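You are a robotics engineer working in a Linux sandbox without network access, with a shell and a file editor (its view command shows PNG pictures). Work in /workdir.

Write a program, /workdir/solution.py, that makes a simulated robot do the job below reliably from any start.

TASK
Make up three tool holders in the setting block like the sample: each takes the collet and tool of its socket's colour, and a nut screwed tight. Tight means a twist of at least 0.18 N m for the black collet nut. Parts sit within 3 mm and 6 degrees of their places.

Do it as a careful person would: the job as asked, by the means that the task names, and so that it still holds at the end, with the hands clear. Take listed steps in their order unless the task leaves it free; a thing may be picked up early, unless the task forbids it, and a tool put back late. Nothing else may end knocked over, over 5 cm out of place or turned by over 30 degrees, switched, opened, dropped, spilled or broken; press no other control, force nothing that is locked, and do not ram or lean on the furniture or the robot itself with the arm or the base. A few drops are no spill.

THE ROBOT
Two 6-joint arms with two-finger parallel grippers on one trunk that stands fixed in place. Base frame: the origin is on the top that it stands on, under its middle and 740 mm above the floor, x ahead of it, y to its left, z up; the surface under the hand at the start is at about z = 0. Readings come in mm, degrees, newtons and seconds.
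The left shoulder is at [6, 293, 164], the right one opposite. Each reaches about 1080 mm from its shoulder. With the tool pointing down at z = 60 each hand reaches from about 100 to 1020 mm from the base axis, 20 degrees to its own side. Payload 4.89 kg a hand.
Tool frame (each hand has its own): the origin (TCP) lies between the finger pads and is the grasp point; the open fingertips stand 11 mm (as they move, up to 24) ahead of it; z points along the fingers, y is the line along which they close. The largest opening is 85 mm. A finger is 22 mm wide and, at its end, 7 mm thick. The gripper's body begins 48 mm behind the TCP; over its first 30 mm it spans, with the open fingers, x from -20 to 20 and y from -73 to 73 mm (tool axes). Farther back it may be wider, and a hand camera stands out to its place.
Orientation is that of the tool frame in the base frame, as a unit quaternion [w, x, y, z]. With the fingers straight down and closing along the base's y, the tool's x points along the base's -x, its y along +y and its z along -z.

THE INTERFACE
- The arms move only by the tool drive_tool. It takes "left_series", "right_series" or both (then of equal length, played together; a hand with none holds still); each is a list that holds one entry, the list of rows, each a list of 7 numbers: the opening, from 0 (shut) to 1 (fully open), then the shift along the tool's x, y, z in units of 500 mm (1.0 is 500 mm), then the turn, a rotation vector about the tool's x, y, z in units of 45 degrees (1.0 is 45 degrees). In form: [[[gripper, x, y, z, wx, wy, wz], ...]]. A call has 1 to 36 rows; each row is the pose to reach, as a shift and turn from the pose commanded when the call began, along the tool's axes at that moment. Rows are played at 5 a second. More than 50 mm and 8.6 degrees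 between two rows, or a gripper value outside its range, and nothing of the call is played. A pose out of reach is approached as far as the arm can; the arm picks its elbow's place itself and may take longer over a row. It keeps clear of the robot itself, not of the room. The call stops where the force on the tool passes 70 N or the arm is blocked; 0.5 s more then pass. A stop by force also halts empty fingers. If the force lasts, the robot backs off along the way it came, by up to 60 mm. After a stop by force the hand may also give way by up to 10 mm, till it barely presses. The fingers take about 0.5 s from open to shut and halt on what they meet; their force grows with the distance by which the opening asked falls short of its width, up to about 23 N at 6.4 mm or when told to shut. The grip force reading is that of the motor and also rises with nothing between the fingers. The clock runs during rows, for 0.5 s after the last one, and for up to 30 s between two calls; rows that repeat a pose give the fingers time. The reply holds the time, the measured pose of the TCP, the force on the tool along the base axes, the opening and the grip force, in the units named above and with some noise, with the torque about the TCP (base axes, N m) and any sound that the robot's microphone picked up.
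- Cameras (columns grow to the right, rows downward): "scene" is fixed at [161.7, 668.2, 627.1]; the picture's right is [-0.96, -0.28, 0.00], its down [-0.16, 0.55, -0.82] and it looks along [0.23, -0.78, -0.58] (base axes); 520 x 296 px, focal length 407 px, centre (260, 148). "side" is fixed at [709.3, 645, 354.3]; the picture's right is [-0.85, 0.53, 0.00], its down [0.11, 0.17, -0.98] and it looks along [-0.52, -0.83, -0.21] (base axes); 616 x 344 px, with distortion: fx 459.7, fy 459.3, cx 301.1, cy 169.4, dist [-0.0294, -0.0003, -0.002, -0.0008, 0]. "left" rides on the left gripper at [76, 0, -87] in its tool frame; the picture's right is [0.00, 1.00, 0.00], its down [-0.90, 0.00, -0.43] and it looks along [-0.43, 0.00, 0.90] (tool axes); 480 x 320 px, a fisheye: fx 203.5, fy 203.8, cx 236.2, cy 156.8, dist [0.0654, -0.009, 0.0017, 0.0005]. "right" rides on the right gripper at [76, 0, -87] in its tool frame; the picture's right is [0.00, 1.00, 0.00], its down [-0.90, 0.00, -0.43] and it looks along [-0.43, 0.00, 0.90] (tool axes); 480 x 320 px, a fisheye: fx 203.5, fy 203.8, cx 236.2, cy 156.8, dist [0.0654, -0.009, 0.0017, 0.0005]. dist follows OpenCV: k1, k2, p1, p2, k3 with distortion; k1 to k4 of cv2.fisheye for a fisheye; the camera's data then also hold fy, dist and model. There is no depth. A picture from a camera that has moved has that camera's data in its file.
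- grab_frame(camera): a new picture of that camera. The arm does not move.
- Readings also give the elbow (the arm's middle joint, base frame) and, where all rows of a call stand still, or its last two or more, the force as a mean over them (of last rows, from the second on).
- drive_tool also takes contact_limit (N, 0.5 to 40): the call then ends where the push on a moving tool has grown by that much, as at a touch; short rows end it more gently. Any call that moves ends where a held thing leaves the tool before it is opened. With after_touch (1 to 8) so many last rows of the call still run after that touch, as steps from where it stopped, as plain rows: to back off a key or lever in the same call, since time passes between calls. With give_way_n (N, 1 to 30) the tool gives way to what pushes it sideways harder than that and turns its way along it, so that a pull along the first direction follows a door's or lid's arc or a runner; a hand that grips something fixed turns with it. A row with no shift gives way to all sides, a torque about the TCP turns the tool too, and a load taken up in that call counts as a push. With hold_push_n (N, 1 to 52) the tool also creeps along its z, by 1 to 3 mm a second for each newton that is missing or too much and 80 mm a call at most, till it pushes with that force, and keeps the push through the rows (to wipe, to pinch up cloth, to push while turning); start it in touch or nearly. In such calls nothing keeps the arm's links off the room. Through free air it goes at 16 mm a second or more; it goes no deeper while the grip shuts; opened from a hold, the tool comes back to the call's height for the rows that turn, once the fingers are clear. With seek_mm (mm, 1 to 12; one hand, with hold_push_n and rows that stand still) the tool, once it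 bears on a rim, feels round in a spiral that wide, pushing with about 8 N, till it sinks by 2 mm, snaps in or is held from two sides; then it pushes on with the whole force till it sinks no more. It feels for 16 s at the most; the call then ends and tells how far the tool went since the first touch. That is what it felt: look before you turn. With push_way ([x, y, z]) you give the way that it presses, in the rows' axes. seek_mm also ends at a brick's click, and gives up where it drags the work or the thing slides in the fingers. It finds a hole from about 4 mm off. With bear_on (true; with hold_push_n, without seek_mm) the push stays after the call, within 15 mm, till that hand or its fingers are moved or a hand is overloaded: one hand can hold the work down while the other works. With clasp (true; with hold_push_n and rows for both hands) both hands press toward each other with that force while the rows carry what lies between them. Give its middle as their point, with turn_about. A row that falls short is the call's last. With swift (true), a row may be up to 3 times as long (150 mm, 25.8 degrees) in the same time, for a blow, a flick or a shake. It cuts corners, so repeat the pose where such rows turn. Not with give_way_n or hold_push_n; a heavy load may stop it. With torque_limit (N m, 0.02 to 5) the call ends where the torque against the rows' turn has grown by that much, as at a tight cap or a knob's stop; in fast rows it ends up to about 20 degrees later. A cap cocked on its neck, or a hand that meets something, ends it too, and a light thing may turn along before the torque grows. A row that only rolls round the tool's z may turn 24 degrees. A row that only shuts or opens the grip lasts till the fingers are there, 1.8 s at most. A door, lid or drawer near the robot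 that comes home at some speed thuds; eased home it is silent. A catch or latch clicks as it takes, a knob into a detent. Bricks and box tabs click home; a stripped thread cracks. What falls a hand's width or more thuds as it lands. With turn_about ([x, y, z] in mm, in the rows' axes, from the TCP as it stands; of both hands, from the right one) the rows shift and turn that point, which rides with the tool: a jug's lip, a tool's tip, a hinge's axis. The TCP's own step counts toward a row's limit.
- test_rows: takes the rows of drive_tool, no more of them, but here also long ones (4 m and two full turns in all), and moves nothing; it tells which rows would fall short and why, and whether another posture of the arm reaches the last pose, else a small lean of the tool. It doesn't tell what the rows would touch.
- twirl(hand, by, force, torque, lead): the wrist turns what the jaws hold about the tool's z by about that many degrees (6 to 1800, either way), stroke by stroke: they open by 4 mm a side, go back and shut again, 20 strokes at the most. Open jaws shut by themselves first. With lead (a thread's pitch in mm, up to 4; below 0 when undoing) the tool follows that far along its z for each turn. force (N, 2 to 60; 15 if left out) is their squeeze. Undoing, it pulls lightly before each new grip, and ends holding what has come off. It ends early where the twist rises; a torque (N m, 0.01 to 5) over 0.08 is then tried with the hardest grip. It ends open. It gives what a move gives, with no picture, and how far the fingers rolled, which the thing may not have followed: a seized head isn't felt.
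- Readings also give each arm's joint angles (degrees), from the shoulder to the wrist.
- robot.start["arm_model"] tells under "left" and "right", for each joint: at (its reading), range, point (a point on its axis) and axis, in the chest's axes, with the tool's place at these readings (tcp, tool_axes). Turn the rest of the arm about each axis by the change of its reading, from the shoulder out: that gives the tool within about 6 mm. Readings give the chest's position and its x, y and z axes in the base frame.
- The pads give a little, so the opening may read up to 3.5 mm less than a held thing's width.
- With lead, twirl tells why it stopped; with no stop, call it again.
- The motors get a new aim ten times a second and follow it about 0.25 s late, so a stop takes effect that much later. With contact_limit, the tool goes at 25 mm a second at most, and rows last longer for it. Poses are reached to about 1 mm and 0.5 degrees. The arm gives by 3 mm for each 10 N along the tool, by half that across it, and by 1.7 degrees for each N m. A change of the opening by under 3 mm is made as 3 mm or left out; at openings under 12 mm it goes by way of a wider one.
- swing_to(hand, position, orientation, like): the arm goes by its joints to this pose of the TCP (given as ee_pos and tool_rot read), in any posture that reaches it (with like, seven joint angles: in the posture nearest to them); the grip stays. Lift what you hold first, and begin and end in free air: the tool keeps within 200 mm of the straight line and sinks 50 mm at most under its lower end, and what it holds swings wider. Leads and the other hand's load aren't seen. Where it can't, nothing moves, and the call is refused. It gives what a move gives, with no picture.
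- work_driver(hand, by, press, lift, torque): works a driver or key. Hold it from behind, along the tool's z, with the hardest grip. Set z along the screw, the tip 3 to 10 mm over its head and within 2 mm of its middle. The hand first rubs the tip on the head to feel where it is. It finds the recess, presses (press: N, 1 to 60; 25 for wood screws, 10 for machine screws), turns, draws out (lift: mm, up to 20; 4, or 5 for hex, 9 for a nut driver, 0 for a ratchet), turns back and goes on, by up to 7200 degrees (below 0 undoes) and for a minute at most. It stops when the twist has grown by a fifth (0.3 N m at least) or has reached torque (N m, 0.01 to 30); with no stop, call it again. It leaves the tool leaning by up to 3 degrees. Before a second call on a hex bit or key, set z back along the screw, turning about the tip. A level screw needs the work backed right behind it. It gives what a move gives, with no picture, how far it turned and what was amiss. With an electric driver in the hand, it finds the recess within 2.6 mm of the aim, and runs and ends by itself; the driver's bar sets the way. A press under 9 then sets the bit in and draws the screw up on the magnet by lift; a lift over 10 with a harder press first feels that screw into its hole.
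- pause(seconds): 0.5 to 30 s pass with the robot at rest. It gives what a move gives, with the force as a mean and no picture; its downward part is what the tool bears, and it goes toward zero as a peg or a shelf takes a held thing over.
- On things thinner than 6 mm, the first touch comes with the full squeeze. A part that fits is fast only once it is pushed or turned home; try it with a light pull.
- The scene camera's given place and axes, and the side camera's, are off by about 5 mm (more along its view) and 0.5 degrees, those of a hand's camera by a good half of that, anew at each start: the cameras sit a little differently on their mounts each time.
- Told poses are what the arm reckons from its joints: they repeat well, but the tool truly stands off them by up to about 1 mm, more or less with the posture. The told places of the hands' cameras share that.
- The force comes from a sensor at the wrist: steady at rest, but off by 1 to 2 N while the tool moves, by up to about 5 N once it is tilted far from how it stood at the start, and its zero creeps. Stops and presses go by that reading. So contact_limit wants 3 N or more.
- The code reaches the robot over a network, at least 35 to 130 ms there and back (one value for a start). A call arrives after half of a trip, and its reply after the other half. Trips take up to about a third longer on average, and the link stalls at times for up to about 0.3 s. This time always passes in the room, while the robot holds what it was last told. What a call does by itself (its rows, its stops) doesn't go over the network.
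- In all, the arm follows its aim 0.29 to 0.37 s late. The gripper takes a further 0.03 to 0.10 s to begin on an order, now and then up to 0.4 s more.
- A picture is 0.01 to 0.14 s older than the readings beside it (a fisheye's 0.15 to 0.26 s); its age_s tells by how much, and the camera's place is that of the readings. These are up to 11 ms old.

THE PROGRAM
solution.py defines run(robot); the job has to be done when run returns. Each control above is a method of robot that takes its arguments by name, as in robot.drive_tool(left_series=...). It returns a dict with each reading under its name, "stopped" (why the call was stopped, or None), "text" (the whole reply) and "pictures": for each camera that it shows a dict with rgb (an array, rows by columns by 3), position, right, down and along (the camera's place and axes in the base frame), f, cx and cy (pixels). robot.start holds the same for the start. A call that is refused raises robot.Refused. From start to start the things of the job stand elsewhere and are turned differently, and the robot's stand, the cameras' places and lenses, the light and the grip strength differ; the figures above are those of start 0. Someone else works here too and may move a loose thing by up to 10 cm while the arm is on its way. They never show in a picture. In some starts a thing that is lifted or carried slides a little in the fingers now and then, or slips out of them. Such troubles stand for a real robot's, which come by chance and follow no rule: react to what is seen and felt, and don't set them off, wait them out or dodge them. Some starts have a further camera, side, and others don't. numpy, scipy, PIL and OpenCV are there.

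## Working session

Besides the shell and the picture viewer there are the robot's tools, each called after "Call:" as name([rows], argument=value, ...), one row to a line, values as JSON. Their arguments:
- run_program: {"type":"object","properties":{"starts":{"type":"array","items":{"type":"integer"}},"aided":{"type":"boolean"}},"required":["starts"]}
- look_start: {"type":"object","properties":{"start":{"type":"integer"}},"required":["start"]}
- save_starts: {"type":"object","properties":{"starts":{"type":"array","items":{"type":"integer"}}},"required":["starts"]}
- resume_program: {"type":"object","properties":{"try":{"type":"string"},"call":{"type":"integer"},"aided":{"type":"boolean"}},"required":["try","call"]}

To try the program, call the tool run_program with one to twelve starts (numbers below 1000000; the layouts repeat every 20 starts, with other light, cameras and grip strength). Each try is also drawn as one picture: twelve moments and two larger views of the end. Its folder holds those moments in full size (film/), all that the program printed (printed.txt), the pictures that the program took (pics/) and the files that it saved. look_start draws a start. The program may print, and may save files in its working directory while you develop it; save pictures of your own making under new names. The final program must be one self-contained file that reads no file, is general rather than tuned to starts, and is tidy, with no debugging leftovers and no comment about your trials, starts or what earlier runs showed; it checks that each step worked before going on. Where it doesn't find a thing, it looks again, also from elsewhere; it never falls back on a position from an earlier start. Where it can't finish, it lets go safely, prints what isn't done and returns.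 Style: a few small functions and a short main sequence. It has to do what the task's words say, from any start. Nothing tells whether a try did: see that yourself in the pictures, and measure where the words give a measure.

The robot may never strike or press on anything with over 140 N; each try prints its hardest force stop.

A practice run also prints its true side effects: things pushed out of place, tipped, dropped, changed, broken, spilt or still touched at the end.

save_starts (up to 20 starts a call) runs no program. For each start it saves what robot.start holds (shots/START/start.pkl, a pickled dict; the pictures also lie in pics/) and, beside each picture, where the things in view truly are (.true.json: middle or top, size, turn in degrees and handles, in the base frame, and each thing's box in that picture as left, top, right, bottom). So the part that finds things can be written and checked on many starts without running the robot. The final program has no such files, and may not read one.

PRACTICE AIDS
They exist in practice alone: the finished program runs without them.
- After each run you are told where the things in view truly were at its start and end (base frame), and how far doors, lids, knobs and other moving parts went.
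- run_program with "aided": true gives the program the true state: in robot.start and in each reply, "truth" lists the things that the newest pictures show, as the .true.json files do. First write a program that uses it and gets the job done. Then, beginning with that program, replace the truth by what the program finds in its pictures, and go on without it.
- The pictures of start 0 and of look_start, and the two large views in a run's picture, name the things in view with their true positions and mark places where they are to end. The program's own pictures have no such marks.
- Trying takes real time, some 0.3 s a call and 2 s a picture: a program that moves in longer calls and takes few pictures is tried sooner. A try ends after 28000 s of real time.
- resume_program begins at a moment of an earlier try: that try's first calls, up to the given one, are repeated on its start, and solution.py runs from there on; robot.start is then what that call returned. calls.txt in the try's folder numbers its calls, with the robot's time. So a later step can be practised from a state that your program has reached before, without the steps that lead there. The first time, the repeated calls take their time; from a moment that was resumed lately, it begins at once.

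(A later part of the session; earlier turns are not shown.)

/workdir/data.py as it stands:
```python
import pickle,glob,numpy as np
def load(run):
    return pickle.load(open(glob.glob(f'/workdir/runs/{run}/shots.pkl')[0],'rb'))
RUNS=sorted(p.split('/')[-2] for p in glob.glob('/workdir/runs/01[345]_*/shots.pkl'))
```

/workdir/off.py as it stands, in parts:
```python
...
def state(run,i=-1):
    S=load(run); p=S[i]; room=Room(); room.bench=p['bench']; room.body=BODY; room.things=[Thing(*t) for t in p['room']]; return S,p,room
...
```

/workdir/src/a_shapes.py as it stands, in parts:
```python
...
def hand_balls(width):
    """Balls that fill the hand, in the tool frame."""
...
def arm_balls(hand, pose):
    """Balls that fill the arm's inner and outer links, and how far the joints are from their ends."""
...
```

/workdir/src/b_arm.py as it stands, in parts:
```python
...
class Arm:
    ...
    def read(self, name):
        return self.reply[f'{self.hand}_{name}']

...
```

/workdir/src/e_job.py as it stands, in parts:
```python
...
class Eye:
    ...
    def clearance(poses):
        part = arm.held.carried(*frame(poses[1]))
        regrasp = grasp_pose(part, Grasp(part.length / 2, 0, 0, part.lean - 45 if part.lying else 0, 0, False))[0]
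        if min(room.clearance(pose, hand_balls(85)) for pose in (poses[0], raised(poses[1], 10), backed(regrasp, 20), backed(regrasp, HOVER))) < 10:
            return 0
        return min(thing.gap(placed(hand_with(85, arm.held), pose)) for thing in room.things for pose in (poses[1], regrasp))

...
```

```bash
cd /workdir && cat src/c_sight.py src/d_find.py
```

```text
# ---------------------------------------------------------------- pictures

# Brightness, red less green and blue less green, as logarithms relative to the bench: means, then spreads.
PAINTS = {
    'bench': (-0.08, 0.00, 0.00, 0.30, 0.03, 0.03), 'dark': (-0.80, 0.17, 0.15, 0.40, 0.05, 0.05),
    'grey': (0.10, 0.19, 0.14, 0.30, 0.04, 0.04), 'white': (0.60, 0.25, 0.08, 0.25, 0.04, 0.04),
    'steel': (0.05, 0.20, 0.11, 0.50, 0.05, 0.05), 'red': (-0.15, 0.95, 0.03, 0.35, 0.25, 0.10),
    'blue': (-0.10, -0.18, 0.52, 0.35, 0.15, 0.12), 'yellow': (0.00, 0.37, -0.80, 0.40, 0.10, 0.25),
    'hollow': (-1.40, 0.20, 0.15, 0.40, 0.08, 0.08),
}
PALM_ROW, FAR = 272, 9999
PAINT_INDEX = {name: i for i, name in enumerate(PAINTS)}
MEANS, SPREADS = np.hsplit(np.array(list(PAINTS.values()), np.float32), 2)


def draw(canvas, pixels, value):
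    cv2.fillConvexPoly(canvas, cv2.convexHull(np.round(pixels * 16).astype(np.int32)), value, shift=4)


class View:
    """A picture of the fisheye camera, with its colours taken relative to the bench's green."""

    def __init__(self, picture, robot_balls, mount):
        self.picture = picture
        self.focal, self.centre = np.array([picture['f'], picture['fy']]), np.array([picture['cx'], picture['cy']])
        self.remount(mount)
        logs = np.log(cv2.GaussianBlur(picture['rgb'], (0, 0), 0.6).astype(np.float32) + 10)
        rows, columns = np.indices(logs.shape[:2])
        self.depth = np.full(logs.shape[:2], FAR, np.float32)
        for ball in sorted(robot_balls, key=lambda ball: -np.linalg.norm(ball[:3] - self.position)):
            distance = np.linalg.norm(ball[:3] - self.position)
            if ball[3] < 0.8 * distance and (ball[:3] - self.position) @ self.axes[:, 2] > 0:
                radius = round(1.08 * picture['f'] * np.arcsin((ball[3] + 1) / distance))
                cv2.circle(self.depth, tuple(self.project(ball[:3]).round().astype(int)), radius, distance, -1)
        self.depth[(rows > PALM_ROW) | (np.hypot(columns - picture['cx'], rows - picture['cy']) > 228)] = 0
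        self.open = (self.depth == FAR).astype(np.uint8)
        green = (logs[..., 1] - logs[..., [0, 2]].mean(axis=2)) * self.open
        greenish = (green > 0.6 * np.percentile(green, 80)) & (logs[..., 1] > logs[..., [0, 2]].max(axis=2))
        logs -= np.median(logs[greenish], axis=0)
        self.colours = np.dstack([logs.mean(axis=2), logs[..., 0] - logs[..., 1], logs[..., 2] - logs[..., 1]])
        self.relief = -cv2.Laplacian(cv2.GaussianBlur(np.exp(self.colours[..., 0] / 2), (0, 0), 0.8), -1)
        self.paints = np.argmin([(((self.colours - m) / s) ** 2).sum(axis=2) for m, s in zip(MEANS[:-1], SPREADS)], axis=0)

    def remount(self, mount):
        """Corrects the told place of the camera by a shift and a turn along its own axes."""
        told = np.array([self.picture[name] for name in ('right', 'down', 'along')], float).T
        self.position = self.picture['position'] + told @ mount[:3]
        self.axes = told @ Rotation.from_rotvec(mount[3:], degrees=True).as_matrix()

    def lens(self, angle):
        return 1 + np.polyval([*self.picture['dist'][::-1], 0], angle ** 2)

    def project(self, points):
        local = (points - self.position) @ self.axes
        off_axis = np.hypot(local[..., :1], local[..., 1:2]) + 1e-9
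        angle = np.arctan2(off_axis, local[..., 2:])
        return local[..., :2] * angle * self.lens(angle) / off_axis * self.focal + self.centre

    def point(self, pixels, height):
        """Where the rays through these pixels come down to this height."""
        flat = (pixels - self.centre) / self.focal
        angle = bent = np.hypot(flat[..., :1], flat[..., 1:]) + 1e-9
        for _ in range(8):
            angle = bent / self.lens(angle)
        return self.hit(np.concatenate([flat / bent * np.sin(angle), np.cos(angle)], axis=-1) @ self.axes.T, height)

    def hit(self, rays, height):
        return self.position + rays * (height - self.position[2]) / np.minimum(rays[..., 2:], -1e-3)

    def shows(self, point):
        column, row = self.project(point).round().astype(int)
        return 3 < row < self.open.shape[0] - 3 and 0 < column < self.open.shape[1] and self.depth[row, column] > np.linalg.norm(point - self.position) + 30

    def blobs(self, paint, known, ground=0):
        """The middles of the patches of this paint that the known things do not account for."""
        covered = np.zeros_like(self.open)
        for thing, piece in ((thing, piece) for thing in known for piece in SHAPES[thing.kind]):
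            corners = thing.foot + piece.corners @ thing.axes.T
            alike = thing.paint(piece) == paint or (paint not in COLOURS and corners[:, 2].max() > ground + 3)
            if alike and self.axes[:, 2] @ (corners.mean(axis=0) - self.position) > 0:
                draw(covered, self.project(corners), 1)
        mask = (self.paints == PAINT_INDEX[paint]) & (self.open > cv2.dilate(covered, np.ones((3, 3))))
        _, _, stats, middles = cv2.connectedComponentsWithStats(cv2.medianBlur(mask.astype(np.uint8), 3 if paint in COLOURS else 5))
        return middles[1:][np.argsort(-stats[1:, cv2.CC_STAT_AREA])]


class Patch:
    """The part of a view round a thing, as a pinhole picture that scores any pose of that thing."""

    def __init__(self, view, room, thing, reach):
        self.position = view.position
        distance = np.linalg.norm(thing.middle - view.position)
        along = (thing.middle - view.position) / distance
        right = np.cross(view.axes[:, 1], along)
        right /= np.linalg.norm(right)
        self.axes = np.c_[right, np.cross(along, right), along]
        half = (thing.radius + reach) / distance
        self.focal = min(3 * view.focal[0], 100 / half)
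        self.centre = int(half * self.focal)
        grid = (np.indices((2 * self.centre + 1,) * 2)[::-1].transpose(1, 2, 0) - self.centre) / self.focal
        rays = along + grid @ self.axes[:, :2].T
        pixels = view.project(view.position + rays).astype(np.float32)
        self.colours, self.relief = (cv2.remap(image, pixels, None, cv2.INTER_CUBIC) for image in (view.colours, view.relief))
        depth = cv2.remap(view.depth, pixels, None, cv2.INTER_NEAREST)
        self.weight = (depth >= (distance + 30 if thing.colour else FAR)) * np.float32(view.focal[0] / self.focal) ** 2
        self.behind = np.where(room.on_bench(view.hit(rays, 0)), PAINT_INDEX['bench'], PAINT_INDEX['grey']).astype(np.uint8)
        self.behind[depth < FAR] = PAINT_INDEX['dark']
        for other in sorted((other for other in room.things if other is not thing), key=lambda other: other.foot[2]):
            for piece, outline in self.outlines(other, SHAPES[other.kind]):
                if other.paint(piece):
                    draw(self.behind, outline, PAINT_INDEX[other.paint(piece)])
                if other.hides(piece, thing.mark, view.position):
                    draw(self.weight, outline, 0)
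        self.gains = {}

    def outlines(self, thing, pieces):
        """Yields the pieces from back to front, each with its corners in the picture."""
        height = (self.position - thing.foot) @ thing.axes[:, 2]
        turned, shifted = thing.axes.T @ self.axes, (thing.foot - self.position) @ self.axes
        for piece in sorted(pieces, key=lambda piece: -abs(piece.centre[2] - height)):
            local = piece.corners @ turned + shifted
            if local[:, 2].min() > 5:
                yield piece, local[:, :2] / local[:, 2:] * self.focal + self.centre

    def gain(self, paint):
        """For each pixel, how much more it looks like this paint than like what is known to be behind."""
        if paint not in self.gains:
            mean, behind = MEANS[PAINT_INDEX[paint]], MEANS[self.behind]
            spread = SPREADS[PAINT_INDEX[paint]] ** 2 + SPREADS[self.behind] ** 2
            front, back = (np.sqrt(((self.colours - m) ** 2 / spread).sum(axis=2) + 0.1) for m in (mean, behind))
            brighter = np.clip((mean[0] - behind[..., 0]) / 0.7, -1, 1)
            self.gains[paint] = self.weight * ((back - front) / (back + front) + 20 * brighter * self.relief)
        return self.gains[paint]

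    def score(self, thing, pieces):
        """The gain of painting the thing into the picture, and the area over which it would be seen."""
        labels = np.zeros_like(self.behind)
        for piece, outline in self.outlines(thing, pieces):
            draw(labels, outline, PAINT_INDEX.get(thing.paint(piece), 0))
        gain = sum(self.gain(paint)[labels == PAINT_INDEX[paint]].sum() for paint in set(map(thing.paint, pieces)) if paint)
        return np.array([gain, self.weight[labels > 0].sum()])


# ---------------------------------------------------------------- fitting shapes to pictures

Fit = namedtuple('Fit', 'thing gain area match')


def freedoms(thing, across, height, lean=0):
    """Rows of (shift, turn) by which a thing at rest may differ from a guess."""
    rows = [[across, 0, 0, 0, 0, 0], [0, across, 0, 0, 0, 0], [0, 0, height, 0, 0, 0]]
    if thing.lying:
        rows += [[0, 0, 0, 0, 0, 25], [0, 0, 0, *np.cross(UP, thing.axes[:, 2]) * lean]]
    else:
        rows += [[0, 0, 0, lean, 0, 0], [0, 0, 0, 0, lean, 0]]
    if thing.kind not in ROUND:
        rows.append([0, 0, 0, *40 * thing.axes[:, 2]])
    return np.array([row for row in rows if np.any(row)])


class Scorer:
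    """Rates poses of a thing, near the one given, by how well they explain the views."""

    def __init__(self, views, room, thing, reach=20):
        self.patches = [Patch(view, room, thing, reach) for view in views]
        self.pieces = [piece for piece in SHAPES[thing.kind] if thing.kind not in TOOLS.values()
                       or all(other.gap(np.array([[*thing.at(*piece.centre), 0]])) > 0 for other in room.things if other is not thing)]

    def rate(self, thing):
        gain, area = sum((patch.score(thing, self.pieces) for patch in self.patches), np.zeros(2))
        faint = thing.kind == 'reamer' and not thing.lying
        return Fit(thing, gain, area, gain / (area + 10) + 0.12 * (faint and gain > 0))

    def fit(self, thing, rows, rounds=2):
        def loss(amounts):
            return doubt * amounts @ amounts - self.rate(thing.shifted(amounts @ rows)).gain

        amounts, doubt = np.zeros(len(rows)), 1 + 0.005 * self.rate(thing).area
        for size in (0.5, 0.12)[:rounds]:
            simplex = amounts + np.vstack([np.zeros(len(rows)), size * np.eye(len(rows))])
            amounts = minimize(loss, amounts, method='Nelder-Mead', options=dict(initial_simplex=simplex, xatol=size / 12, fatol=np.inf)).x
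        return self.rate(thing.shifted(amounts @ rows))


# ---------------------------------------------------------------- finding things

FIXTURES = [('socket', colour) for colour in COLOURS] + [(kind, None) for kind in ('stand', 'rack', 'sample', 'can')]
PARTS = [name for colour in COLOURS for name in (('holder', None), ('collet', colour), (TOOLS[colour], colour), ('nut', None))]
STAND_HOLES = [(x, y, 4) for x in (-50, 0, 50) for y in (-25, 25)]
GROUNDS = (0, 20, 41)
FAINT_MATCH, LEAST_MATCH, FAIR_MATCH = 0.08, 0.16, 0.23


def rests(kind, colour):
    """The ways in which a thing can rest on level ground: for each lean, a list of it in all its turns."""
    leans = (0, *LYING.get(kind, ()), *[180] * (kind in ('holder', 'collet', 'nut')))
    return [[Thing(kind, np.zeros(3), turn('z', yaw) @ turn('y', lean), colour).resting_at(0)
             for yaw in range(0, 360 if lean % 180 or kind not in ROUND else 1, 15)] for lean in leans]


def merit(fit):
    """The gain, less a share for a thing that would have had to fall over."""
    return fit.gain * (0.8 if fit.thing.lean > 45 else 1)


def nearest_views(views, point, count=4):
    return sorted((view for view in views if view.shows(point)), key=lambda view: np.linalg.norm(view.position - point))[:count]


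def can_stand(room, kind, point, ground):
    """Whether there is ground of this height under the point, for a part also within the arm's reach."""
    probe = np.array([[*point[:2], ground - 12, 10]])
    near = kind not in PINCHES or np.linalg.norm(point - SHOULDERS['right']) < 1000
    return near and room.on_bench(point, 50) and (ground == 0 or any(thing.gap(probe) <= 0 for thing in room.fixtures()))


def guesses(views, room, kind, colour, ground):
    """Yields the thing in its likeliest turn at each unexplained patch of its paint, and a tool in each hole of the stand."""
    for group in rests(kind, colour):
        points = [view.point(pixel, ground + group[0].mark[2]) for view in views
                  for pixel in view.blobs(group[0].paint(SHAPES[kind][0]), room.things, ground)[:10]]
        if group[0].lean > 135:
            points = [np.mean([other for other in points if np.linalg.norm(other - point) < 20], axis=0) for point in points]
        if kind in TOOLS.values() and not group[0].lying:
            points = [stand.at(*hole) + group[0].mark for stand in room.all('stand') for hole in STAND_HOLES] + points
        tried = []
        for point in points:
            if can_stand(room, kind, point, ground) and all(np.linalg.norm(point - p) > 4 for p in tried) and len(near := nearest_views(views, point)) > 1:
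                tried.append(point)
                things = [replace(rest, foot=rest.foot + point - rest.mark) for rest in group]
                yield max(map(Scorer(near, room, things[0], 30).rate, things), key=lambda fit: fit.gain)


def sightings(views, room, kind, colour, ground):
    """The most promising guesses, each fitted to the views."""
    fits = []
    for guess in sorted(guesses(views, room, kind, colour, ground), key=lambda fit: -fit.gain)[:25]:
        thing = guess.thing
        if guess.match > -0.1 and not any(abs(fit.thing.lean - thing.lean) < 45 and fit.match > FAIR_MATCH and np.linalg.norm(fit.thing.mark - thing.mark) < 15 for fit in fits):
            fits.append(Scorer(nearest_views(views, thing.mark), room, thing).fit(thing, freedoms(thing, 8, 3), rounds=1))
    return fits


def discover(views, room, names, grounds=(0,), match=FAIR_MATCH):
    """Adds to the room those of the named things that it lacks and the views show, best seen first."""
    fits = [fit for name in dict.fromkeys(room.missing(names)) for ground in grounds
            for fit in sightings(views, room, *name, ground) if fit.match > match]
    for thing, gain, *_ in sorted(fits, key=merit, reverse=True):
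        if thing.name in room.missing(names) and Scorer(nearest_views(views, thing.mark), room, thing).rate(thing).gain > 0.5 * gain:
            room.things.append(thing)


def take_stock(views, room):
    """Forgets the loose parts that the views do not bear out, and finds the missing ones, also on top of things."""
    for part in room.loose():
        if Scorer(nearest_views(views, part.mark), room, part).rate(part).match < -0.2:
            room.things.remove(part)
    for ground in GROUNDS:
        discover(views, room, PARTS, [ground])


def best_spin(scorer, thing):
    spins = [0] if thing.kind in ROUND else range(-80, 91, 10)
    return max((scorer.rate(thing.shifted(np.r_[0, 0, 0, spin * thing.axes[:, 2]])) for spin in spins), key=lambda fit: fit.gain).thing


def ground_under(room, part):
    """The height of the bench or of the floor of the stand's holes, if the part rests there; else None."""
    probe = np.array([[*part.middle[:2], 4, 0]])
    under = [thing.kind for thing in room.fixtures() if thing.gap(probe) <= 0]
    if part.bottom < 8 and under in ([], ['stand']):
        return 4 * len(under)
    return None


def fit_at_rest(scorer, room, guess):
    ground = ground_under(room, guess)
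    guess = best_spin(scorer, guess if ground is None else guess.resting_at(ground))
    rocks = guess.lying and guess.kind not in ROUND
    return scorer.fit(guess, freedoms(guess, 6, 3 * (ground is None or rocks), 3 * rocks))


def postures(scorer, part):
    """Yields the part as it is thought to lie, and in each way in which it could rest in that place."""
    yield part
    for group in rests(part.kind, part.colour):
        things = [replace(rest, foot=rest.foot + [*(part.mark - rest.mark)[:2], part.bottom]) for rest in group]
        best = max(map(scorer.rate, things), key=lambda fit: fit.gain).thing
        yield from [best] + [best.shifted(np.array([0.0, 0, 0, 0, 0, 180]))] * bool(best.lying)


def fit_fallen(scorer, room, part):
    """Tries each way in which the part can rest on level ground, then lets it lean on something."""
    level = max((fit_at_rest(scorer, room, guess) for guess in postures(scorer, part)), key=lambda fit: fit.gain * abs(fit.match))
    leaning = scorer.fit(level.thing, freedoms(level.thing, 6, 8, 20))
    return leaning if leaning.match > level.match + 0.1 and leaning.thing.bottom > -3 else level


def refit(views, room, part, fit=fit_at_rest):
    """Corrects the part's pose from close views."""
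    found = fit(Scorer(views, room, part, 25), room, part)
    if found.match < LEAST_MATCH or Scorer(views[-1:], room, part).rate(found.thing).match < 0:
        room.things.remove(part)
        raise Trouble(f'the {part.kind} is not where it was')
    part.foot, part.axes = found.thing.foot, found.thing.axes


def bench_bounds(views):
    """The least and greatest x and y of the green top."""
    points = []
    for view in views:
        green = cv2.erode((view.paints == PAINT_INDEX['bench']) * view.open, np.ones((3, 3)))
        _, labels, stats, _ = cv2.connectedComponentsWithStats(green)
        rows, columns = np.nonzero(labels == 1 + np.argmax(stats[1:, cv2.CC_STAT_AREA]))
        points.append(view.point(np.c_[columns, rows], 0)[:, :2])
    return np.percentile(np.vstack(points), [0.02, 99.98], axis=0)


def calibrate(views, sockets):
    """Gives how the camera sits on the hand, and the block as a list of things, from its keys in all views."""
    ends = max(itertools.combinations(sockets, 2), key=lambda pair: np.linalg.norm(pair[0].foot - pair[1].foot))
    along, middle = ends[1].foot - ends[0].foot, (ends[0].foot + ends[1].foot) / 2
    sockets = sorted(sockets, key=lambda socket: socket.foot @ along)

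    def apply(x):
        for view in views:
            view.remount(x[:6])
        for i, socket in enumerate(sockets):
            socket.axes = turn('z', heading(along) + x[8])
            socket.foot = np.r_[middle[:2] + x[6:8], 0] + (i - 1) * SOCKET_PITCH * socket.axes[:, 0]

    def misses(x):
        apply(x)
        return np.r_[np.ravel([view.project(socket.at(*key)) - pixel for view, socket, key, pixel in keys]) / 0.2, x[:3] / 3, x[3:6] / 0.3]

    x, keys = np.zeros(9), []
    apply(x)
    for view, socket in itertools.product(views, sockets):
        blobs = view.blobs(socket.colour, [])[:10]
        for key in (piece.centre for piece in SHAPES['socket'][:2]):
            if all(view.shows(socket.at(*key + [side, 0, 0])) for side in (-16, 0, 16)):
                keys += [(view, socket, key, pixel) for pixel in blobs if np.linalg.norm(pixel - view.project(socket.at(*key))) < 7]
    for loss in ('soft_l1', 'cauchy'):
        x = least_squares(misses, x, loss=loss).x
    apply(x)
    return x[:6], sockets + [Thing('tab', sockets[1].at(side, 0, 0), sockets[1].axes) for side in (-117, 117)]
```

```bash
cd /workdir && cat src/z_dev.py off.py sub.py res.py show.py
```

```text
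# ================================================================ development only
import pickle, sys, time, traceback
np.set_printoptions(suppress=True, linewidth=200, formatter={'float_kind': lambda x: '%.1f' % x})
SHOTS, OPT = [], dict(twirl=True, kinds=None, drop=0, drop_kinds=None, tilt=(0, 40))
#OPT
def log(*a): print(*[round(float(x), 2) if isinstance(x, (float, np.floating)) else x for x in a])
def truth_of(t):
    key = {'holder': 'tool holder', 'collet': '%s collet' % t.colour, 'nut': 'nut'}.get(t.kind, t.kind)
    c = [x for x in LAST.get('truth') or [] if key in x['name']]
    if not c: return ''
    x = min(c, key=lambda x: np.linalg.norm(x['centre'] - t.middle))
    return ' [err %s true tilt %s yaw %s]' % (t.middle - x['centre'], x['tilt'], x['yaw'])
def desc(t): return '%s%s %s lean %.0f hd %.0f' % (t.kind, '/' + t.colour if t.colour else '', t.foot, t.lean, heading(t.axes[:, 2 if t.lying else 0]))
def hook(owner, name):
    def deco(f):
        old = getattr(owner, name) if owner else globals()[name]
        new = lambda *a, **k: f(old, *a, **k)
        setattr(owner, name, new) if owner else globals().__setitem__(name, new)
    return deco
@hook(Eye, 'look')
def _(old, self):
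    aim = self.arm.aim[0]; v = old(self); LAST['drift'] = max(LAST.get('drift', 0), np.linalg.norm(aim - self.arm.aim[0])); fr = sys._getframe(2)
    SHOTS.append(dict(v.picture, tag=fr.f_code.co_name, truth=LAST.get('truth'), pose=self.arm.measured(), width=self.arm.read('grip_width'), clock=self.arm.reply['clock'], mount=self.mount,
                      room=[(t.kind, t.foot.copy(), t.axes.copy(), t.colour) for t in self.room.things], bench=self.room.bench, fitted=len(self.room.fitted), call=LAST['calls'],
                      held=self.arm.held and (self.arm.held.kind, self.arm.held.foot.copy(), self.arm.held.axes.copy(), self.arm.held.colour)))
    return v
@hook(None, 'refit')
def _(old, views, room, part, *a):
    t = time.time(); r = old(views, room, part, *a)
    log('   refit #%d' % (len(SHOTS) - 1), desc(part), 'm', Scorer(views[-1:], room, part).rate(part).match, truth_of(part), 'real %.0f' % (time.time() - t)); return r
@hook(None, 'hover_over')
def _(old, arm, room, part, *a):
    t = time.time(); g = old(arm, room, part, *a); log('PICK', desc(part), grasp_pose(part, g)[0], 'fits' if g.fits else 'MOVING %s' % np.array(g[:5], float), 'open', arm.opening, 't', arm.reply['clock'], 'real %.0f' % (time.time() - t)); return g
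@hook(None, 'take_stock')
def _(old, views, room):
    before = list(room.things); t = time.time(); old(views, room)
    log('STOCK #%d' % (len(SHOTS) - 1), len(views), 'views, real %.0f' % (time.time() - t), 'gone', [desc(t) for t in before if t not in room.things], 'missing', room.missing(PARTS))
    for t in room.things:
        if t not in before: log('     new', desc(t), Scorer(nearest_views(views, t.mark), room, t).rate(t).match)
@hook(None, 'find_fixtures')
def _(old, eye, room):
    v = old(eye, room); log('FIX', len(v), eye.mount, room.bench.ravel(), [desc(t) for t in room.things]); return v
@hook(None, 'insert')
def _(old, arm, pose):
    if abs(pose[4]) > 35 and OPT.get('held'): arm.robot.grab_frame(camera='right'); log('   held', truth_of(arm.held.carried(*arm.measured())), 'way', frame(arm.pose)[1][:, 2] * 10)
    log('   insert', arm.held.kind, pose, 'call', LAST['calls']); r = old(arm, pose); log('      in', r, arm.pose - pose); return r
@hook(None, 'set_down')
def _(old, arm, room):
    old(arm, room); log('   SET DOWN at', arm.pose)
@hook(None, 'inspect')
def _(old, views, room, target):
    sc = Scorer([view for view in views if view.shows(target.mark)], room, target); f = sc.fit(best_spin(sc, target), freedoms(target, 0, 6)); old(views, room, target)
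    log('   inspect #%d' % (len(SHOTS) - 1), target in room.fitted, desc(f.thing), 'm', f.match, truth_of(f.thing))
@hook(Arm, 'drive')
def _(old, self, poses, **k):
    ok = old(self, poses, **k)
    if not ok: log('   STOP', (self.reply['stopped'] or 'short').split('): ')[-1][:40], 'at', self.pose, 'aim', poses[-1], 'F', np.array(self.read('wrist_force')), 'w', self.read('grip_width'), 't', self.reply['clock'], 'call', LAST['calls'])
    return ok
@hook(None, 'tighten')
def _(old, *a):
    if OPT['twirl']: old(*a)
@hook(None, 'plan')
def _(old, sockets):
    return [t for t in old(sockets) if not OPT['kinds'] or t.kind in OPT['kinds']]
DROPPED = []
@hook(None, 'put')
def _(old, eye, target):
    arm, rng = eye.arm, LAST['rng']
    if target not in DROPPED and (not OPT['drop_kinds'] or target.kind in OPT['drop_kinds']):
        DROPPED.append(target)
        if rng.random() < OPT['drop']:
            if rng.random() < 0.4:
                above, _ = next(put_options(arm, eye.room, arm.held, target)); legs = next(eye.room.ways(arm.pose, above, hand_with(0, arm.held)), [])
                way = spaced([arm.pose, *itertools.chain(*legs)], 20); arm.move(*way[:rng.integers(1, len(way) + 1)])
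            p = arm.pose + [0, 0, 0, 0, rng.uniform(*OPT['tilt']) * rng.choice([-1, 1])]
            if eye.room.clearance(p, hand_with(0, arm.held)) > 3 and arm.reaches([p]): arm.move(p)
            arm.grip(arm.read('grip_width') + 8); arm.held = None; log('DROP', target.kind, arm.pose); arm.follow([raised(arm.pose, 30)]); arm.opening = 0
            raise Trouble('dropped on purpose')
    return old(eye, target)
LAST = {'calls': 0}
class Spy:
    def __init__(self, robot): self.robot = robot
    def __getattr__(self, name):
        if name in ('drive_tool', 'pause', 'test_rows'): LAST['calls'] += 1
        return getattr(self.robot, name)
    def grab_frame(self, **k):
        LAST['calls'] += 1; r = self.robot.grab_frame(**k); LAST['truth'] = r.get('truth'); return r
    def twirl(self, **k):
        LAST['calls'] += 1; r = self.robot.twirl(**k); log('   TWIRL', r['stopped'], r['fingers rolled'], r['strokes'], r['right_ee_pos']); return r
@hook(None, 'run')
def _(old, robot):
    t = time.time(); LAST['rng'] = np.random.default_rng(int(robot.start['pictures']['scene']['rgb'].sum()))
    out, sys.stdout = sys.stdout, open('log.txt', 'w', buffering=1)
    try: old(Spy(robot))
    except Exception: print('CRASH', traceback.format_exc())
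    finally:
        pickle.dump(SHOTS, open('shots.pkl', 'wb'))
        sys.stdout = out
        L = list(open('log.txt'))
        print(sum(l.startswith('Trying') for l in L), 'retries', ''.join(l[:110].rstrip() + ' ' for l in L if l.startswith(('Not', 'All', 'CRASH'))), 'drift %.1f' % LAST.get('drift', 0), 'real %.0f' % (time.time() - t))
exec(open('dev.py').read()); exec(open('src/e_job.py').read())
np.set_printoptions(suppress=True,precision=1,linewidth=200)
def state(run,i=-1):
    S=load(run); p=S[i]; room=Room(); room.bench=p['bench']; room.body=BODY; room.things=[Thing(*t) for t in p['room']]; return S,p,room
class FakeArm:
    def __init__(s,pose): s.pose=pose; s.opening=85; s.held=None
def fake(pose):
    arm=FakeArm(np.array(pose,float)); arm.reaches=lambda poses:True
    def move(*a,**k): arm.pose=a[-1]
    arm.move=arm.touch=move; arm.grip=lambda *a:0; arm.read=lambda n:10
    return arm
def parts_of(pose,hand,room,but=()):
    inner,outer,j=arm_balls('right',pose); h=placed(hand,pose); whole=np.vstack([h,inner[7:],outer])
    near=np.vstack([h,outer+[0,0,0,15]])
    return np.array([j,ball_gap(h,inner)-30,ball_gap(outer[9:],inner[:15])-35,ball_gap(whole,room.body)-15,(h[:,2]-h[:,3]).min()+1.5]).round(),sorted((round(t.gap(near)),t.kind) for t in room.things if t not in but)[:2]
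def sub(f, a, b, n=1):
    f={'A':'src/a_shapes.py','B':'src/b_arm.py','C':'src/c_sight.py','D':'src/d_find.py','E':'src/e_job.py','Z':'src/z_dev.py'}.get(f,f)
    s=open(f).read(); assert s.count(a)>=1, (f,a); open(f,'w').write(s.replace(a,b) if n==0 else s.replace(a,b,n))
def between(f, a, b, new):
    f={'A':'src/a_shapes.py','B':'src/b_arm.py','C':'src/c_sight.py','D':'src/d_find.py','E':'src/e_job.py','Z':'src/z_dev.py'}.get(f,f)
    s=open(f).read(); i=s.index(a); j=s.index(b,i) if b else len(s); open(f,'w').write(s[:i]+new+s[j:])
import sys,glob,re
for d in sorted(glob.glob('runs/%s_*'%sys.argv[1])):
    try: L=open(d+'/log.txt').read().split('\n')
    except Exception: print(d,'no log'); continue
    print('==',d[5:],sum('TWIRL' in l and 'torque' in l for l in L),'tight',sum('STOP it sank' in l for l in L),'seeks')
    for l in L:
        if l.startswith(('Trying','Not','CRASH','The hand','DROP')) or 'Error' in l or (l.startswith('STOCK') and 'missing []' not in l): print('   ',l[:150])
exec(open('dev.py').read())
def show(items,scale=1.2,cols=3,half=None,out='v/a.png',kinds=None,mask=True,at=None,ahead=0):
    ims=[]
    for run,idx in items:
      S=load(run)
      for i in idx:
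        p=S[i]; v=view(p,p['mount']); T=[Thing(*t) for t in S[min(i+ahead,len(S)-1)]['room'] if t[0] in (kinds or PINCHES)]
        T=[t for t in T if (t.middle-v.position)@v.axes[:,2]>0.3*np.linalg.norm(t.middle-v.position)]
        if p['held']: T.append(Thing(*p['held']).carried(*p['pose']))
        print(run,i,p['tag'],pose5(p).round(1).tolist(),'w',p['width'],[(t['name'][-6:],t['centre'],t['yaw'],t['tilt']) for t in p['truth'] or [] if np.linalg.norm(t['centre']-p['pose'][0])<160 and t['tilt']])
        im=overlay(v,T,scale,(np.array(at,float) if at else p['pose'][0]+p['pose'][1][:,2]*80) if half else None,mask,half); cv2.putText(im,run[-3:]+'#'+str(i),(5,20),0,.6,(0,255,255),2); ims.append(im)
    sheet(ims,out,cols,1)
if __name__=='__main__': eval('show(%s)'%sys.argv[1])
```

```bash
cd /workdir && cat dev.py; grep -n "FIX\|STOP\|Trying" runs/028_start381/log.txt | cut -c1-260 | head -30
```

```text
import sys,pickle,time,glob
exec(''.join(open(f'/workdir/src/{n}.py').read() for n in ('a_shapes','b_arm','c_sight')))
import os
if os.path.exists('/workdir/src/d_find.py'): exec(open('/workdir/src/d_find.py').read())
from data import load,RUNS
from sheet import sheet
exec('KIND='+open('/workdir/t_plan.py').read().split('KIND=')[1].split('def layout')[0])
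PARK=np.array([-105.0, 870, 350, 110, 0]); BODY=np.vstack([MAST,*arm_balls('left',PARK)[:2]])
def pose5(pic):
    o,A=pic['pose']; return np.r_[o,heading(A[:,1])-90,np.degrees(np.arctan2(A[2,0],-A[2,2]))]
def view(pic,mount=np.zeros(6)):
    p=pose5(pic)
    h=placed(hand_balls(pic['width']),p); h[h[:,3]>10,3]+=5
    return View(pic,np.vstack([h,np.vstack([*arm_balls('right',p)[:2],BODY])+[0,0,0,12]]),mount)
def true_things(pics):
    out=[]
    for pic in pics:
        for t in filter(None,map(from_truth,pic['truth'])):
            if not any(o.kind==t.kind and o.colour==t.colour and np.linalg.norm(o.middle-t.middle)<10 for o in out): out.append(t)
    return out
def true_block(S):
    s=[t for t in true_things(S[:9]) if t.kind=='sample'][0].foot-[270,0,0]
    return [Thing('socket',s+[0,72*(i-1),0],turn('z',90),c) for i,c in enumerate(COLOURS)]+[Thing('tab',s+[0,117*i,0],turn('z',90)) for i in(-1,1)]
def overlay(v,things,scale=3,crop=None,mask=False,half=45):
    im=v.picture['rgb'][...,::-1].copy()
    if mask: im[v.open==0]=im[v.open==0]//2+np.uint8([60,0,60])
    im=cv2.resize(im,None,fx=scale,fy=scale,interpolation=cv2.INTER_CUBIC)
    for t in things:
        for p in SHAPES[t.kind]:
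            P=t.foot+p.corners@t.axes.T
            if ((P-v.position)@v.axes[:,2]).min()>0: cv2.polylines(im,[cv2.convexHull((((v.project(P)+.5)*scale-.5)*16).astype(np.int32))],True,(255,0,255),1,cv2.LINE_AA,4)
    if crop is not None:
        c=((v.project(crop)+.5)*scale).astype(int); h=int(half*scale); c=np.clip(c,0,np.array(im.shape[1::-1])); im=np.pad(im,((h,h),(h,h),(0,0)))[c[1]:c[1]+2*h,c[0]:c[0]+2*h]
    return im
def surveyed(ri):
    mount,th,bench=pickle.load(open(f'/tmp/sv{ri}.pkl','rb')); room=Room(); room.bench=bench; room.things=[Thing(*t) for t in th]
    return mount,room
def gainpic(p,thing,paint,size=200):
    g=p.gain(paint)/max(p.weight.max(),1e-6)
    im=np.dstack([np.clip(-g,0,1),np.zeros_like(g),np.clip(g,0,1)])*255+np.clip(1-abs(g),0,1)[...,None]*[0,60,0]
    im=cv2.resize(im.astype(np.uint8),(size,size),interpolation=cv2.INTER_LINEAR); k=size/g.shape[0]
    for piece,o in p.outlines(thing,SHAPES[thing.kind]): cv2.polylines(im,[cv2.convexHull((((o+.5)*k-.5)*16).astype(np.int32))],True,(255,255,255),1,cv2.LINE_AA,4)
    return im
def rgbpic(v,p,thing,size=200,lines=False):
    grid=(np.indices((size,size))[::-1].transpose(1,2,0)+.5)*(2*p.centre+1)/size-.5-p.centre
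    px=v.project(v.position+p.axes[:,2]+grid/p.focal@p.axes[:,:2].T).astype(np.float32)
    im=cv2.remap(v.picture['rgb'][...,::-1].copy(),px,None,cv2.INTER_CUBIC); k=size/(2*p.centre+1)
    im=(255*(im/255.)**0.7).astype(np.uint8)
    if lines:
        for piece,o in p.outlines(thing,SHAPES[thing.kind]): cv2.polylines(im,[cv2.convexHull((((o+.5)*k-.5)*16).astype(np.int32))],True,(255,0,255),1,cv2.LINE_AA,4)
    return im
1:FIX 12 [2.3 -1.6 2.1 0.1 0.2 0.2] [-139.0 -581.3 730.4 717.4] ['socket/red [199.5 143.3 0.0] lean 0 hd -90', 'socket/blue [199.6 71.3 0.0] lean 0 hd -90', 'socket/yellow [199.7 -0.7 0.0] lean 0 hd -90', 'tab [199.4 188.3 0.0] lean 0 hd -90', 'tab [199.8 -45.
19:   STOP the force on the tool changed by as much at [200.2 -0.9 86.8 -32.5 0.3] aim [199.5 -1.1 84.0 -32.5 0.2] F [-0.3 -0.1 -3.7] w 28.2 t 119.8 call 76
35:Trying again: dropped on purpose
42:   STOP the force on the tool changed by as much at [413.5 -129.8 41.9 19.4 -30.8] aim [419.5 -128.4 31.7 19.8 -31.0] F [1.2 0.9 0.8] w 40.6 t 258.7 call 182
43:Trying again: the fingers met something on the way to the collet
50:   STOP the force on the tool changed by as much at [413.4 -130.1 42.3 18.8 -31.0] aim [419.5 -128.1 31.7 18.5 -31.0] F [1.4 0.2 0.5] w 40.0 t 304.8 call 220
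51:Trying again: the fingers met something on the way to the collet
58:   STOP the force on the tool changed by as much at [414.6 -130.8 41.1 19.6 -31.0] aim [419.5 -128.3 31.7 19.6 -31.0] F [2.0 1.1 0.8] w 40.0 t 351.9 call 258
59:Trying again: the fingers met something on the way to the collet
67:   STOP the force on the tool changed by as much at [213.8 13.1 105.0 44.7 52.2] aim [213.2 13.4 101.9 45.0 52.2] F [-0.1 -1.3 -0.3] w 21.8 t 411.7 call 304
68:   STOP it sank and bears again, or is held from at [214.7 14.0 103.5 43.7 52.4] aim [213.8 13.1 105.0 44.7 52.2] F [1.6 -3.0 0.4] w 21.1 t 420.8 call 305
79:   STOP the held thing left the tool; the comman at [62.0 -270.9 102.3 60.1 44.5] aim [62.5 -271.1 102.6 60.0 45.0] F [0.1 -0.8 -0.2] w 0.0 t 478.9 call 349
80:Trying again: the held thing left the tool
88:   STOP the held thing left the tool; the comman at [55.3 -244.3 89.7 85.9 38.0] aim [54.9 -244.3 90.8 86.0 38.0] F [0.9 0.0 -0.6] w 0.0 t 540.2 call 403
89:Trying again: the held thing left the tool
90:   STOP the arm was blocked (forearm on somethin at [55.1 -232.0 129.7 85.9 37.8] aim [55.3 -244.3 149.7 85.9 38.0] F [0.7 -0.9 -0.2] w 12.2 t 543.5 call 405
91:Trying again: the arm was blocked (forearm on something outside)
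92:   STOP the arm was blocked (forearm on somethin at [55.2 -231.9 151.9 85.8 37.8] aim [55.1 -232.0 189.7 85.9 37.8] F [1.0 -0.8 -0.4] w 24.0 t 545.8 call 407
93:Trying again: the arm was blocked (forearm on something outside)
101:Trying again: dropped on purpose
108:   STOP the force on the tool changed by as much at [399.5 -149.7 25.7 59.8 36.2] aim [400.0 -150.0 21.1 60.0 36.0] F [-0.2 -1.3 1.3] w 32.6 t 644.3 call 477
127:Trying again: dropped on purpose
135:   STOP the force on the tool changed by as much at [400.5 -99.3 24.7 -60.0 45.2] aim [400.0 -100.0 16.9 -60.0 45.0] F [-0.7 -0.7 2.6] w 36.8 t 810.3 call 609
139:Trying again: the nut is not where it was
147:   STOP the force on the tool changed by as much at [200.1 -0.9 108.6 0.0 -0.1] aim [200.7 -0.9 108.2 0.0 -0.1] F [0.1 -1.1 1.5] w 37.1 t 901.5 call 707
153:Trying again: dropped on purpose
156:   STOP the arm was blocked (forearm on somethin at [395.9 -467.0 269.4 -23.0 6.4] aim [300.0 -560.0 260.0 -30.0 15.0] F [-0.4 0.3 0.9] w 85.1 t 973.6 call 774
157:Trying again: the arm was blocked (forearm on something outside)
160:Trying again: the reamer is not where it was
163:   STOP the arm was blocked (forearm on somethin at [397.8 -454.3 268.0 -22.4 6.5] aim [300.0 -560.0 260.0 -30.0 15.0] F [-0.1 -0.6 0.9] w 85.1 t 1059.3 call 860
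```

```bash
cd /workdir && python - <<'E'
import json,glob
for f in glob.glob('shots/1/pics/*scene.true.json'):
    d=json.load(open(f))
    for t in (d if isinstance(d,list) else d.get('things',d)):
        print(str(t)[:230])
E
ls runs/028_start381 runs/028_start381/film | head -40
```

```text
{'name': 'tool holder', 'centre': [342.0, 381.0, 37.0], 'size': [44.0, 36.0, 74.0], 'yaw': 148.0, 'tilt': 0, 'foot_top_z': [0.0, 74.0], 'box': [266, 223, 282, 247]}
{'name': 'red collet', 'centre': [56.0, -284.0, 17.0], 'size': [22.0, 22.0, 33.0], 'yaw': 79.0, 'tilt': 0, 'foot_top_z': [0.0, 33.0], 'box': [251, 104, 256, 113]}
{'name': 'red-banded drill', 'centre': [272.0, -228.0, 48.0], 'size': [12.0, 12.0, 88.0], 'yaw': -106.0, 'tilt': 0, 'foot_top_z': [4.0, 92.0], 'box': [208, 112, 212, 128]}
{'name': 'tool holder', 'centre': [268.0, 194.0, 37.0], 'size': [44.0, 36.0, 74.0], 'yaw': -83.0, 'tilt': 0, 'foot_top_z': [0.0, 74.0], 'box': [257, 176, 272, 198]}
{'name': 'blue collet', 'centre': [129.0, -84.0, 17.0], 'size': [22.0, 22.0, 33.0], 'yaw': 179.0, 'tilt': 0, 'foot_top_z': [0.0, 33.0], 'box': [258, 132, 264, 142]}
{'name': 'blue-banded reamer', 'centre': [259.0, -276.0, 45.0], 'size': [10.0, 10.0, 82.0], 'yaw': -106.0, 'tilt': 0, 'foot_top_z': [4.0, 86.0]}
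{'name': 'tool holder', 'centre': [346.0, 80.0, 37.0], 'size': [44.0, 36.0, 74.0], 'yaw': 46.0, 'tilt': 0, 'foot_top_z': [0.0, 74.0], 'box': [220, 163, 233, 185]}
{'name': 'yellow collet', 'centre': [440.0, -126.0, 17.0], 'size': [22.0, 22.0, 33.0], 'yaw': 142.0, 'tilt': 0, 'foot_top_z': [0.0, 33.0], 'box': [174, 149, 181, 159]}
{'name': 'yellow-banded tap', 'centre': [286.0, -180.0, 42.0], 'size': [8.0, 8.0, 76.0], 'yaw': -106.0, 'tilt': 0, 'foot_top_z': [4.0, 80.0]}
{'name': 'black collet nut', 'centre': [337.0, 279.0, 12.0], 'size': [38.0, 38.0, 23.0], 'yaw': -82.0, 'tilt': 0, 'foot_top_z': [0.0, 23.0], 'box': [251, 212, 264, 225]}
{'name': 'black collet nut', 'centre': [151.0, 296.0, 12.0], 'size': [38.0, 38.0, 23.0], 'yaw': 132.0, 'tilt': 0, 'foot_top_z': [0.0, 23.0], 'box': [309, 196, 320, 208]}
{'name': 'black collet nut', 'centre': [312.0, -16.0, 12.0], 'size': [38.0, 38.0, 23.0], 'yaw': 21.0, 'tilt': 0, 'foot_top_z': [0.0, 23.0], 'box': [219, 157, 230, 167]}
{'name': 'finished sample chuck', 'centre': [470.0, 70.0, 82.0], 'size': [44.0, 38.0, 135.0], 'yaw': -90.0, 'tilt': 0, 'foot_top_z': [14.0, 149.0], 'box': [181, 156, 196, 186]}
{'name': 'lid', 'centre': [560.0, 570.0, 153.0], 'size': [66.0, 66.0, 46.0], 'yaw': -90.0, 'tilt': 0, 'foot_top_z': [130.0, 176.0], 'box': [212, 279, 245, 296]}
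{'name': 'penetrating oil can', 'centre': [560.0, 570.0, 81.0], 'size': [66.0, 66.0, 162.0], 'yaw': -90.0, 'tilt': 0, 'foot_top_z': [0.0, 162.0]}
{'name': 'holder rack', 'centre': [230.0, 340.0, 20.0], 'size': [200.0, 64.0, 40.0], 'yaw': -90.0, 'tilt': 0, 'foot_top_z': [0.0, 40.0], 'box': [273, 188, 330, 249]}
runs/028_start381:
calls.txt
film
film.png
log.txt
pics
printed.txt
shots.pkl
solution.py

runs/028_start381/film:
00_0s.png
01_47s.png
02_107s.png
03_185s.png
04_265s.png
05_370s.png
06_522s.png
07_716s.png
08_930s.png
09_1148s.png
10_1346s.png
11_1552s.png
```

View /workdir/runs/028_start381/film.png

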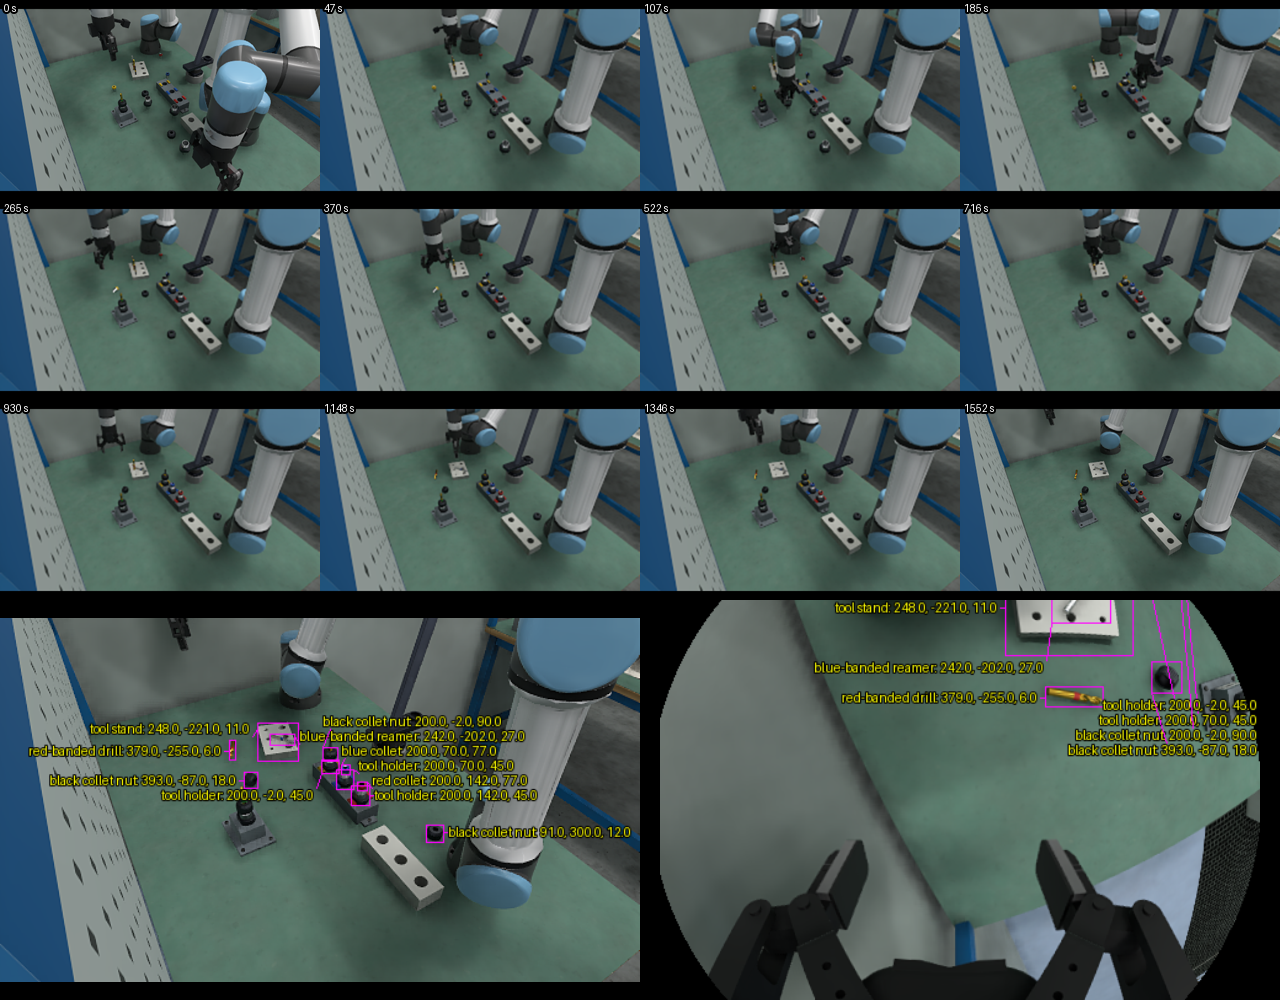

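```bash
cd /workdir && grep -n "^ *\(405\|406\|407\|773\|774\|775\)\b" runs/028_start381/calls.txt | cut -c1-400; head -3 runs/028_start381/calls.txt | cut -c1-300; cat > q40.py <<'E'
exec(open('off.py').read())
S,p,room=state('028_start381',-1)
print(room.bench)
for pose in ([55.1,-232.0,129.7,85.9,37.8],[55.2,-231.9,151.9,85.8,37.8],[55.3,-244.3,89.7,85.9,38.0],[395.9,-467.0,269.4,-23.0,6.4],[397.8,-454.3,268.0,-22.4,6.5],[300,-560,260,-30,15]):
    pose=np.array(pose); inner,outer,j=arm_balls('right',pose)
    print(pose, 'clear',room.clearance(pose,hand_balls(85)),'ymin inner',(inner[:,1]-inner[:,3]).min(),'outer',(outer[:,1]-outer[:,3]).min(), 'x',(inner[:,0]-inner[:,3]).min(),(outer[:,0]-outer[:,3]).min())
    print('   elbow',outer[0],'end',outer[8],'wrist',outer[-1])
E
python q40.py
```

```text
405:405 543.5 s drive_tool
406:406 544.7 s drive_tool
407:407 545.8 s drive_tool
773:773 969.5 s test_rows
774:774 973.6 s drive_tool
775:775 974.8 s drive_tool
1 4.0 s drive_tool
2 4.0 s test_rows
3 5.6 s drive_tool
[[-139.  -581.3]
 [ 730.4  717.4]]
[  55.1 -232.   129.7   85.9   37.8] clear -7.512148354066426 ymin inner -568.8538885998751 outer -560.3835060931782 x -181.5384625815351 -33.39041907491301
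   elbow [   6.6 -520.4  573.6   40. ] end [ 147.8 -210.3  379.7   40. ] wrist [ 65.7 -84.1 320.9  42. ]
[  55.2 -231.9  151.9   85.8   37.8] clear -19.743527720668453 ymin inner -581.0852679664771 outer -572.6347315086551 x -187.1918656316842 -39.10006585617495
   elbow [   0.9 -532.6  569.6   40. ] end [ 148.  -210.3  401.9   40. ] wrist [ 66.1 -84.  343.1  42. ]
[  55.3 -244.3   89.7   85.9   38. ] clear 24.165823094279972 ymin inner -552.1759171515287 outer -544.0603793455452 x -174.88218741829564 -27.76126346386998
   elbow [  12.2 -504.1  577.9   40. ] end [ 145.9 -223.3  339.2   40. ] wrist [ 66.  -95.7 280.4  42. ]
[ 395.9 -467.   269.4  -23.     6.4] clear -29.8777698974626 ymin inner -490.00000000000006 outer -591.2195101432712 x -111.37011656951695 -105.07225335656197
   elbow [ -65.1 -338.   561.9   40. ] end [ 270.6 -536.3  520.9   40. ] wrist [ 420.7 -477.5  509.9   42. ]
[ 397.8 -454.3  268.   -22.4    6.5] clear -22.755290599007026 ymin inner -490.00000000000006 outer -584.0970308448157 x -114.26783100338041 -107.24533651269871
   elbow [ -67.2 -342.9  562.2   40. ] end [ 275.2 -528.9  519.7   40. ] wrist [ 423.1 -464.7  508.4   42. ]
[ 300 -560  260  -30   15] clear -78.72443686675945 ymin inner -490.00000000000006 outer -640.0661771125681 x -78.07978080629616 -78.54108775377358
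   elbow [ -38.5 -275.6  551.5   40. ] end [ 194.4 -589.1  517.6   40. ] wrist [ 354.2 -591.3  493.8   42. ]
```

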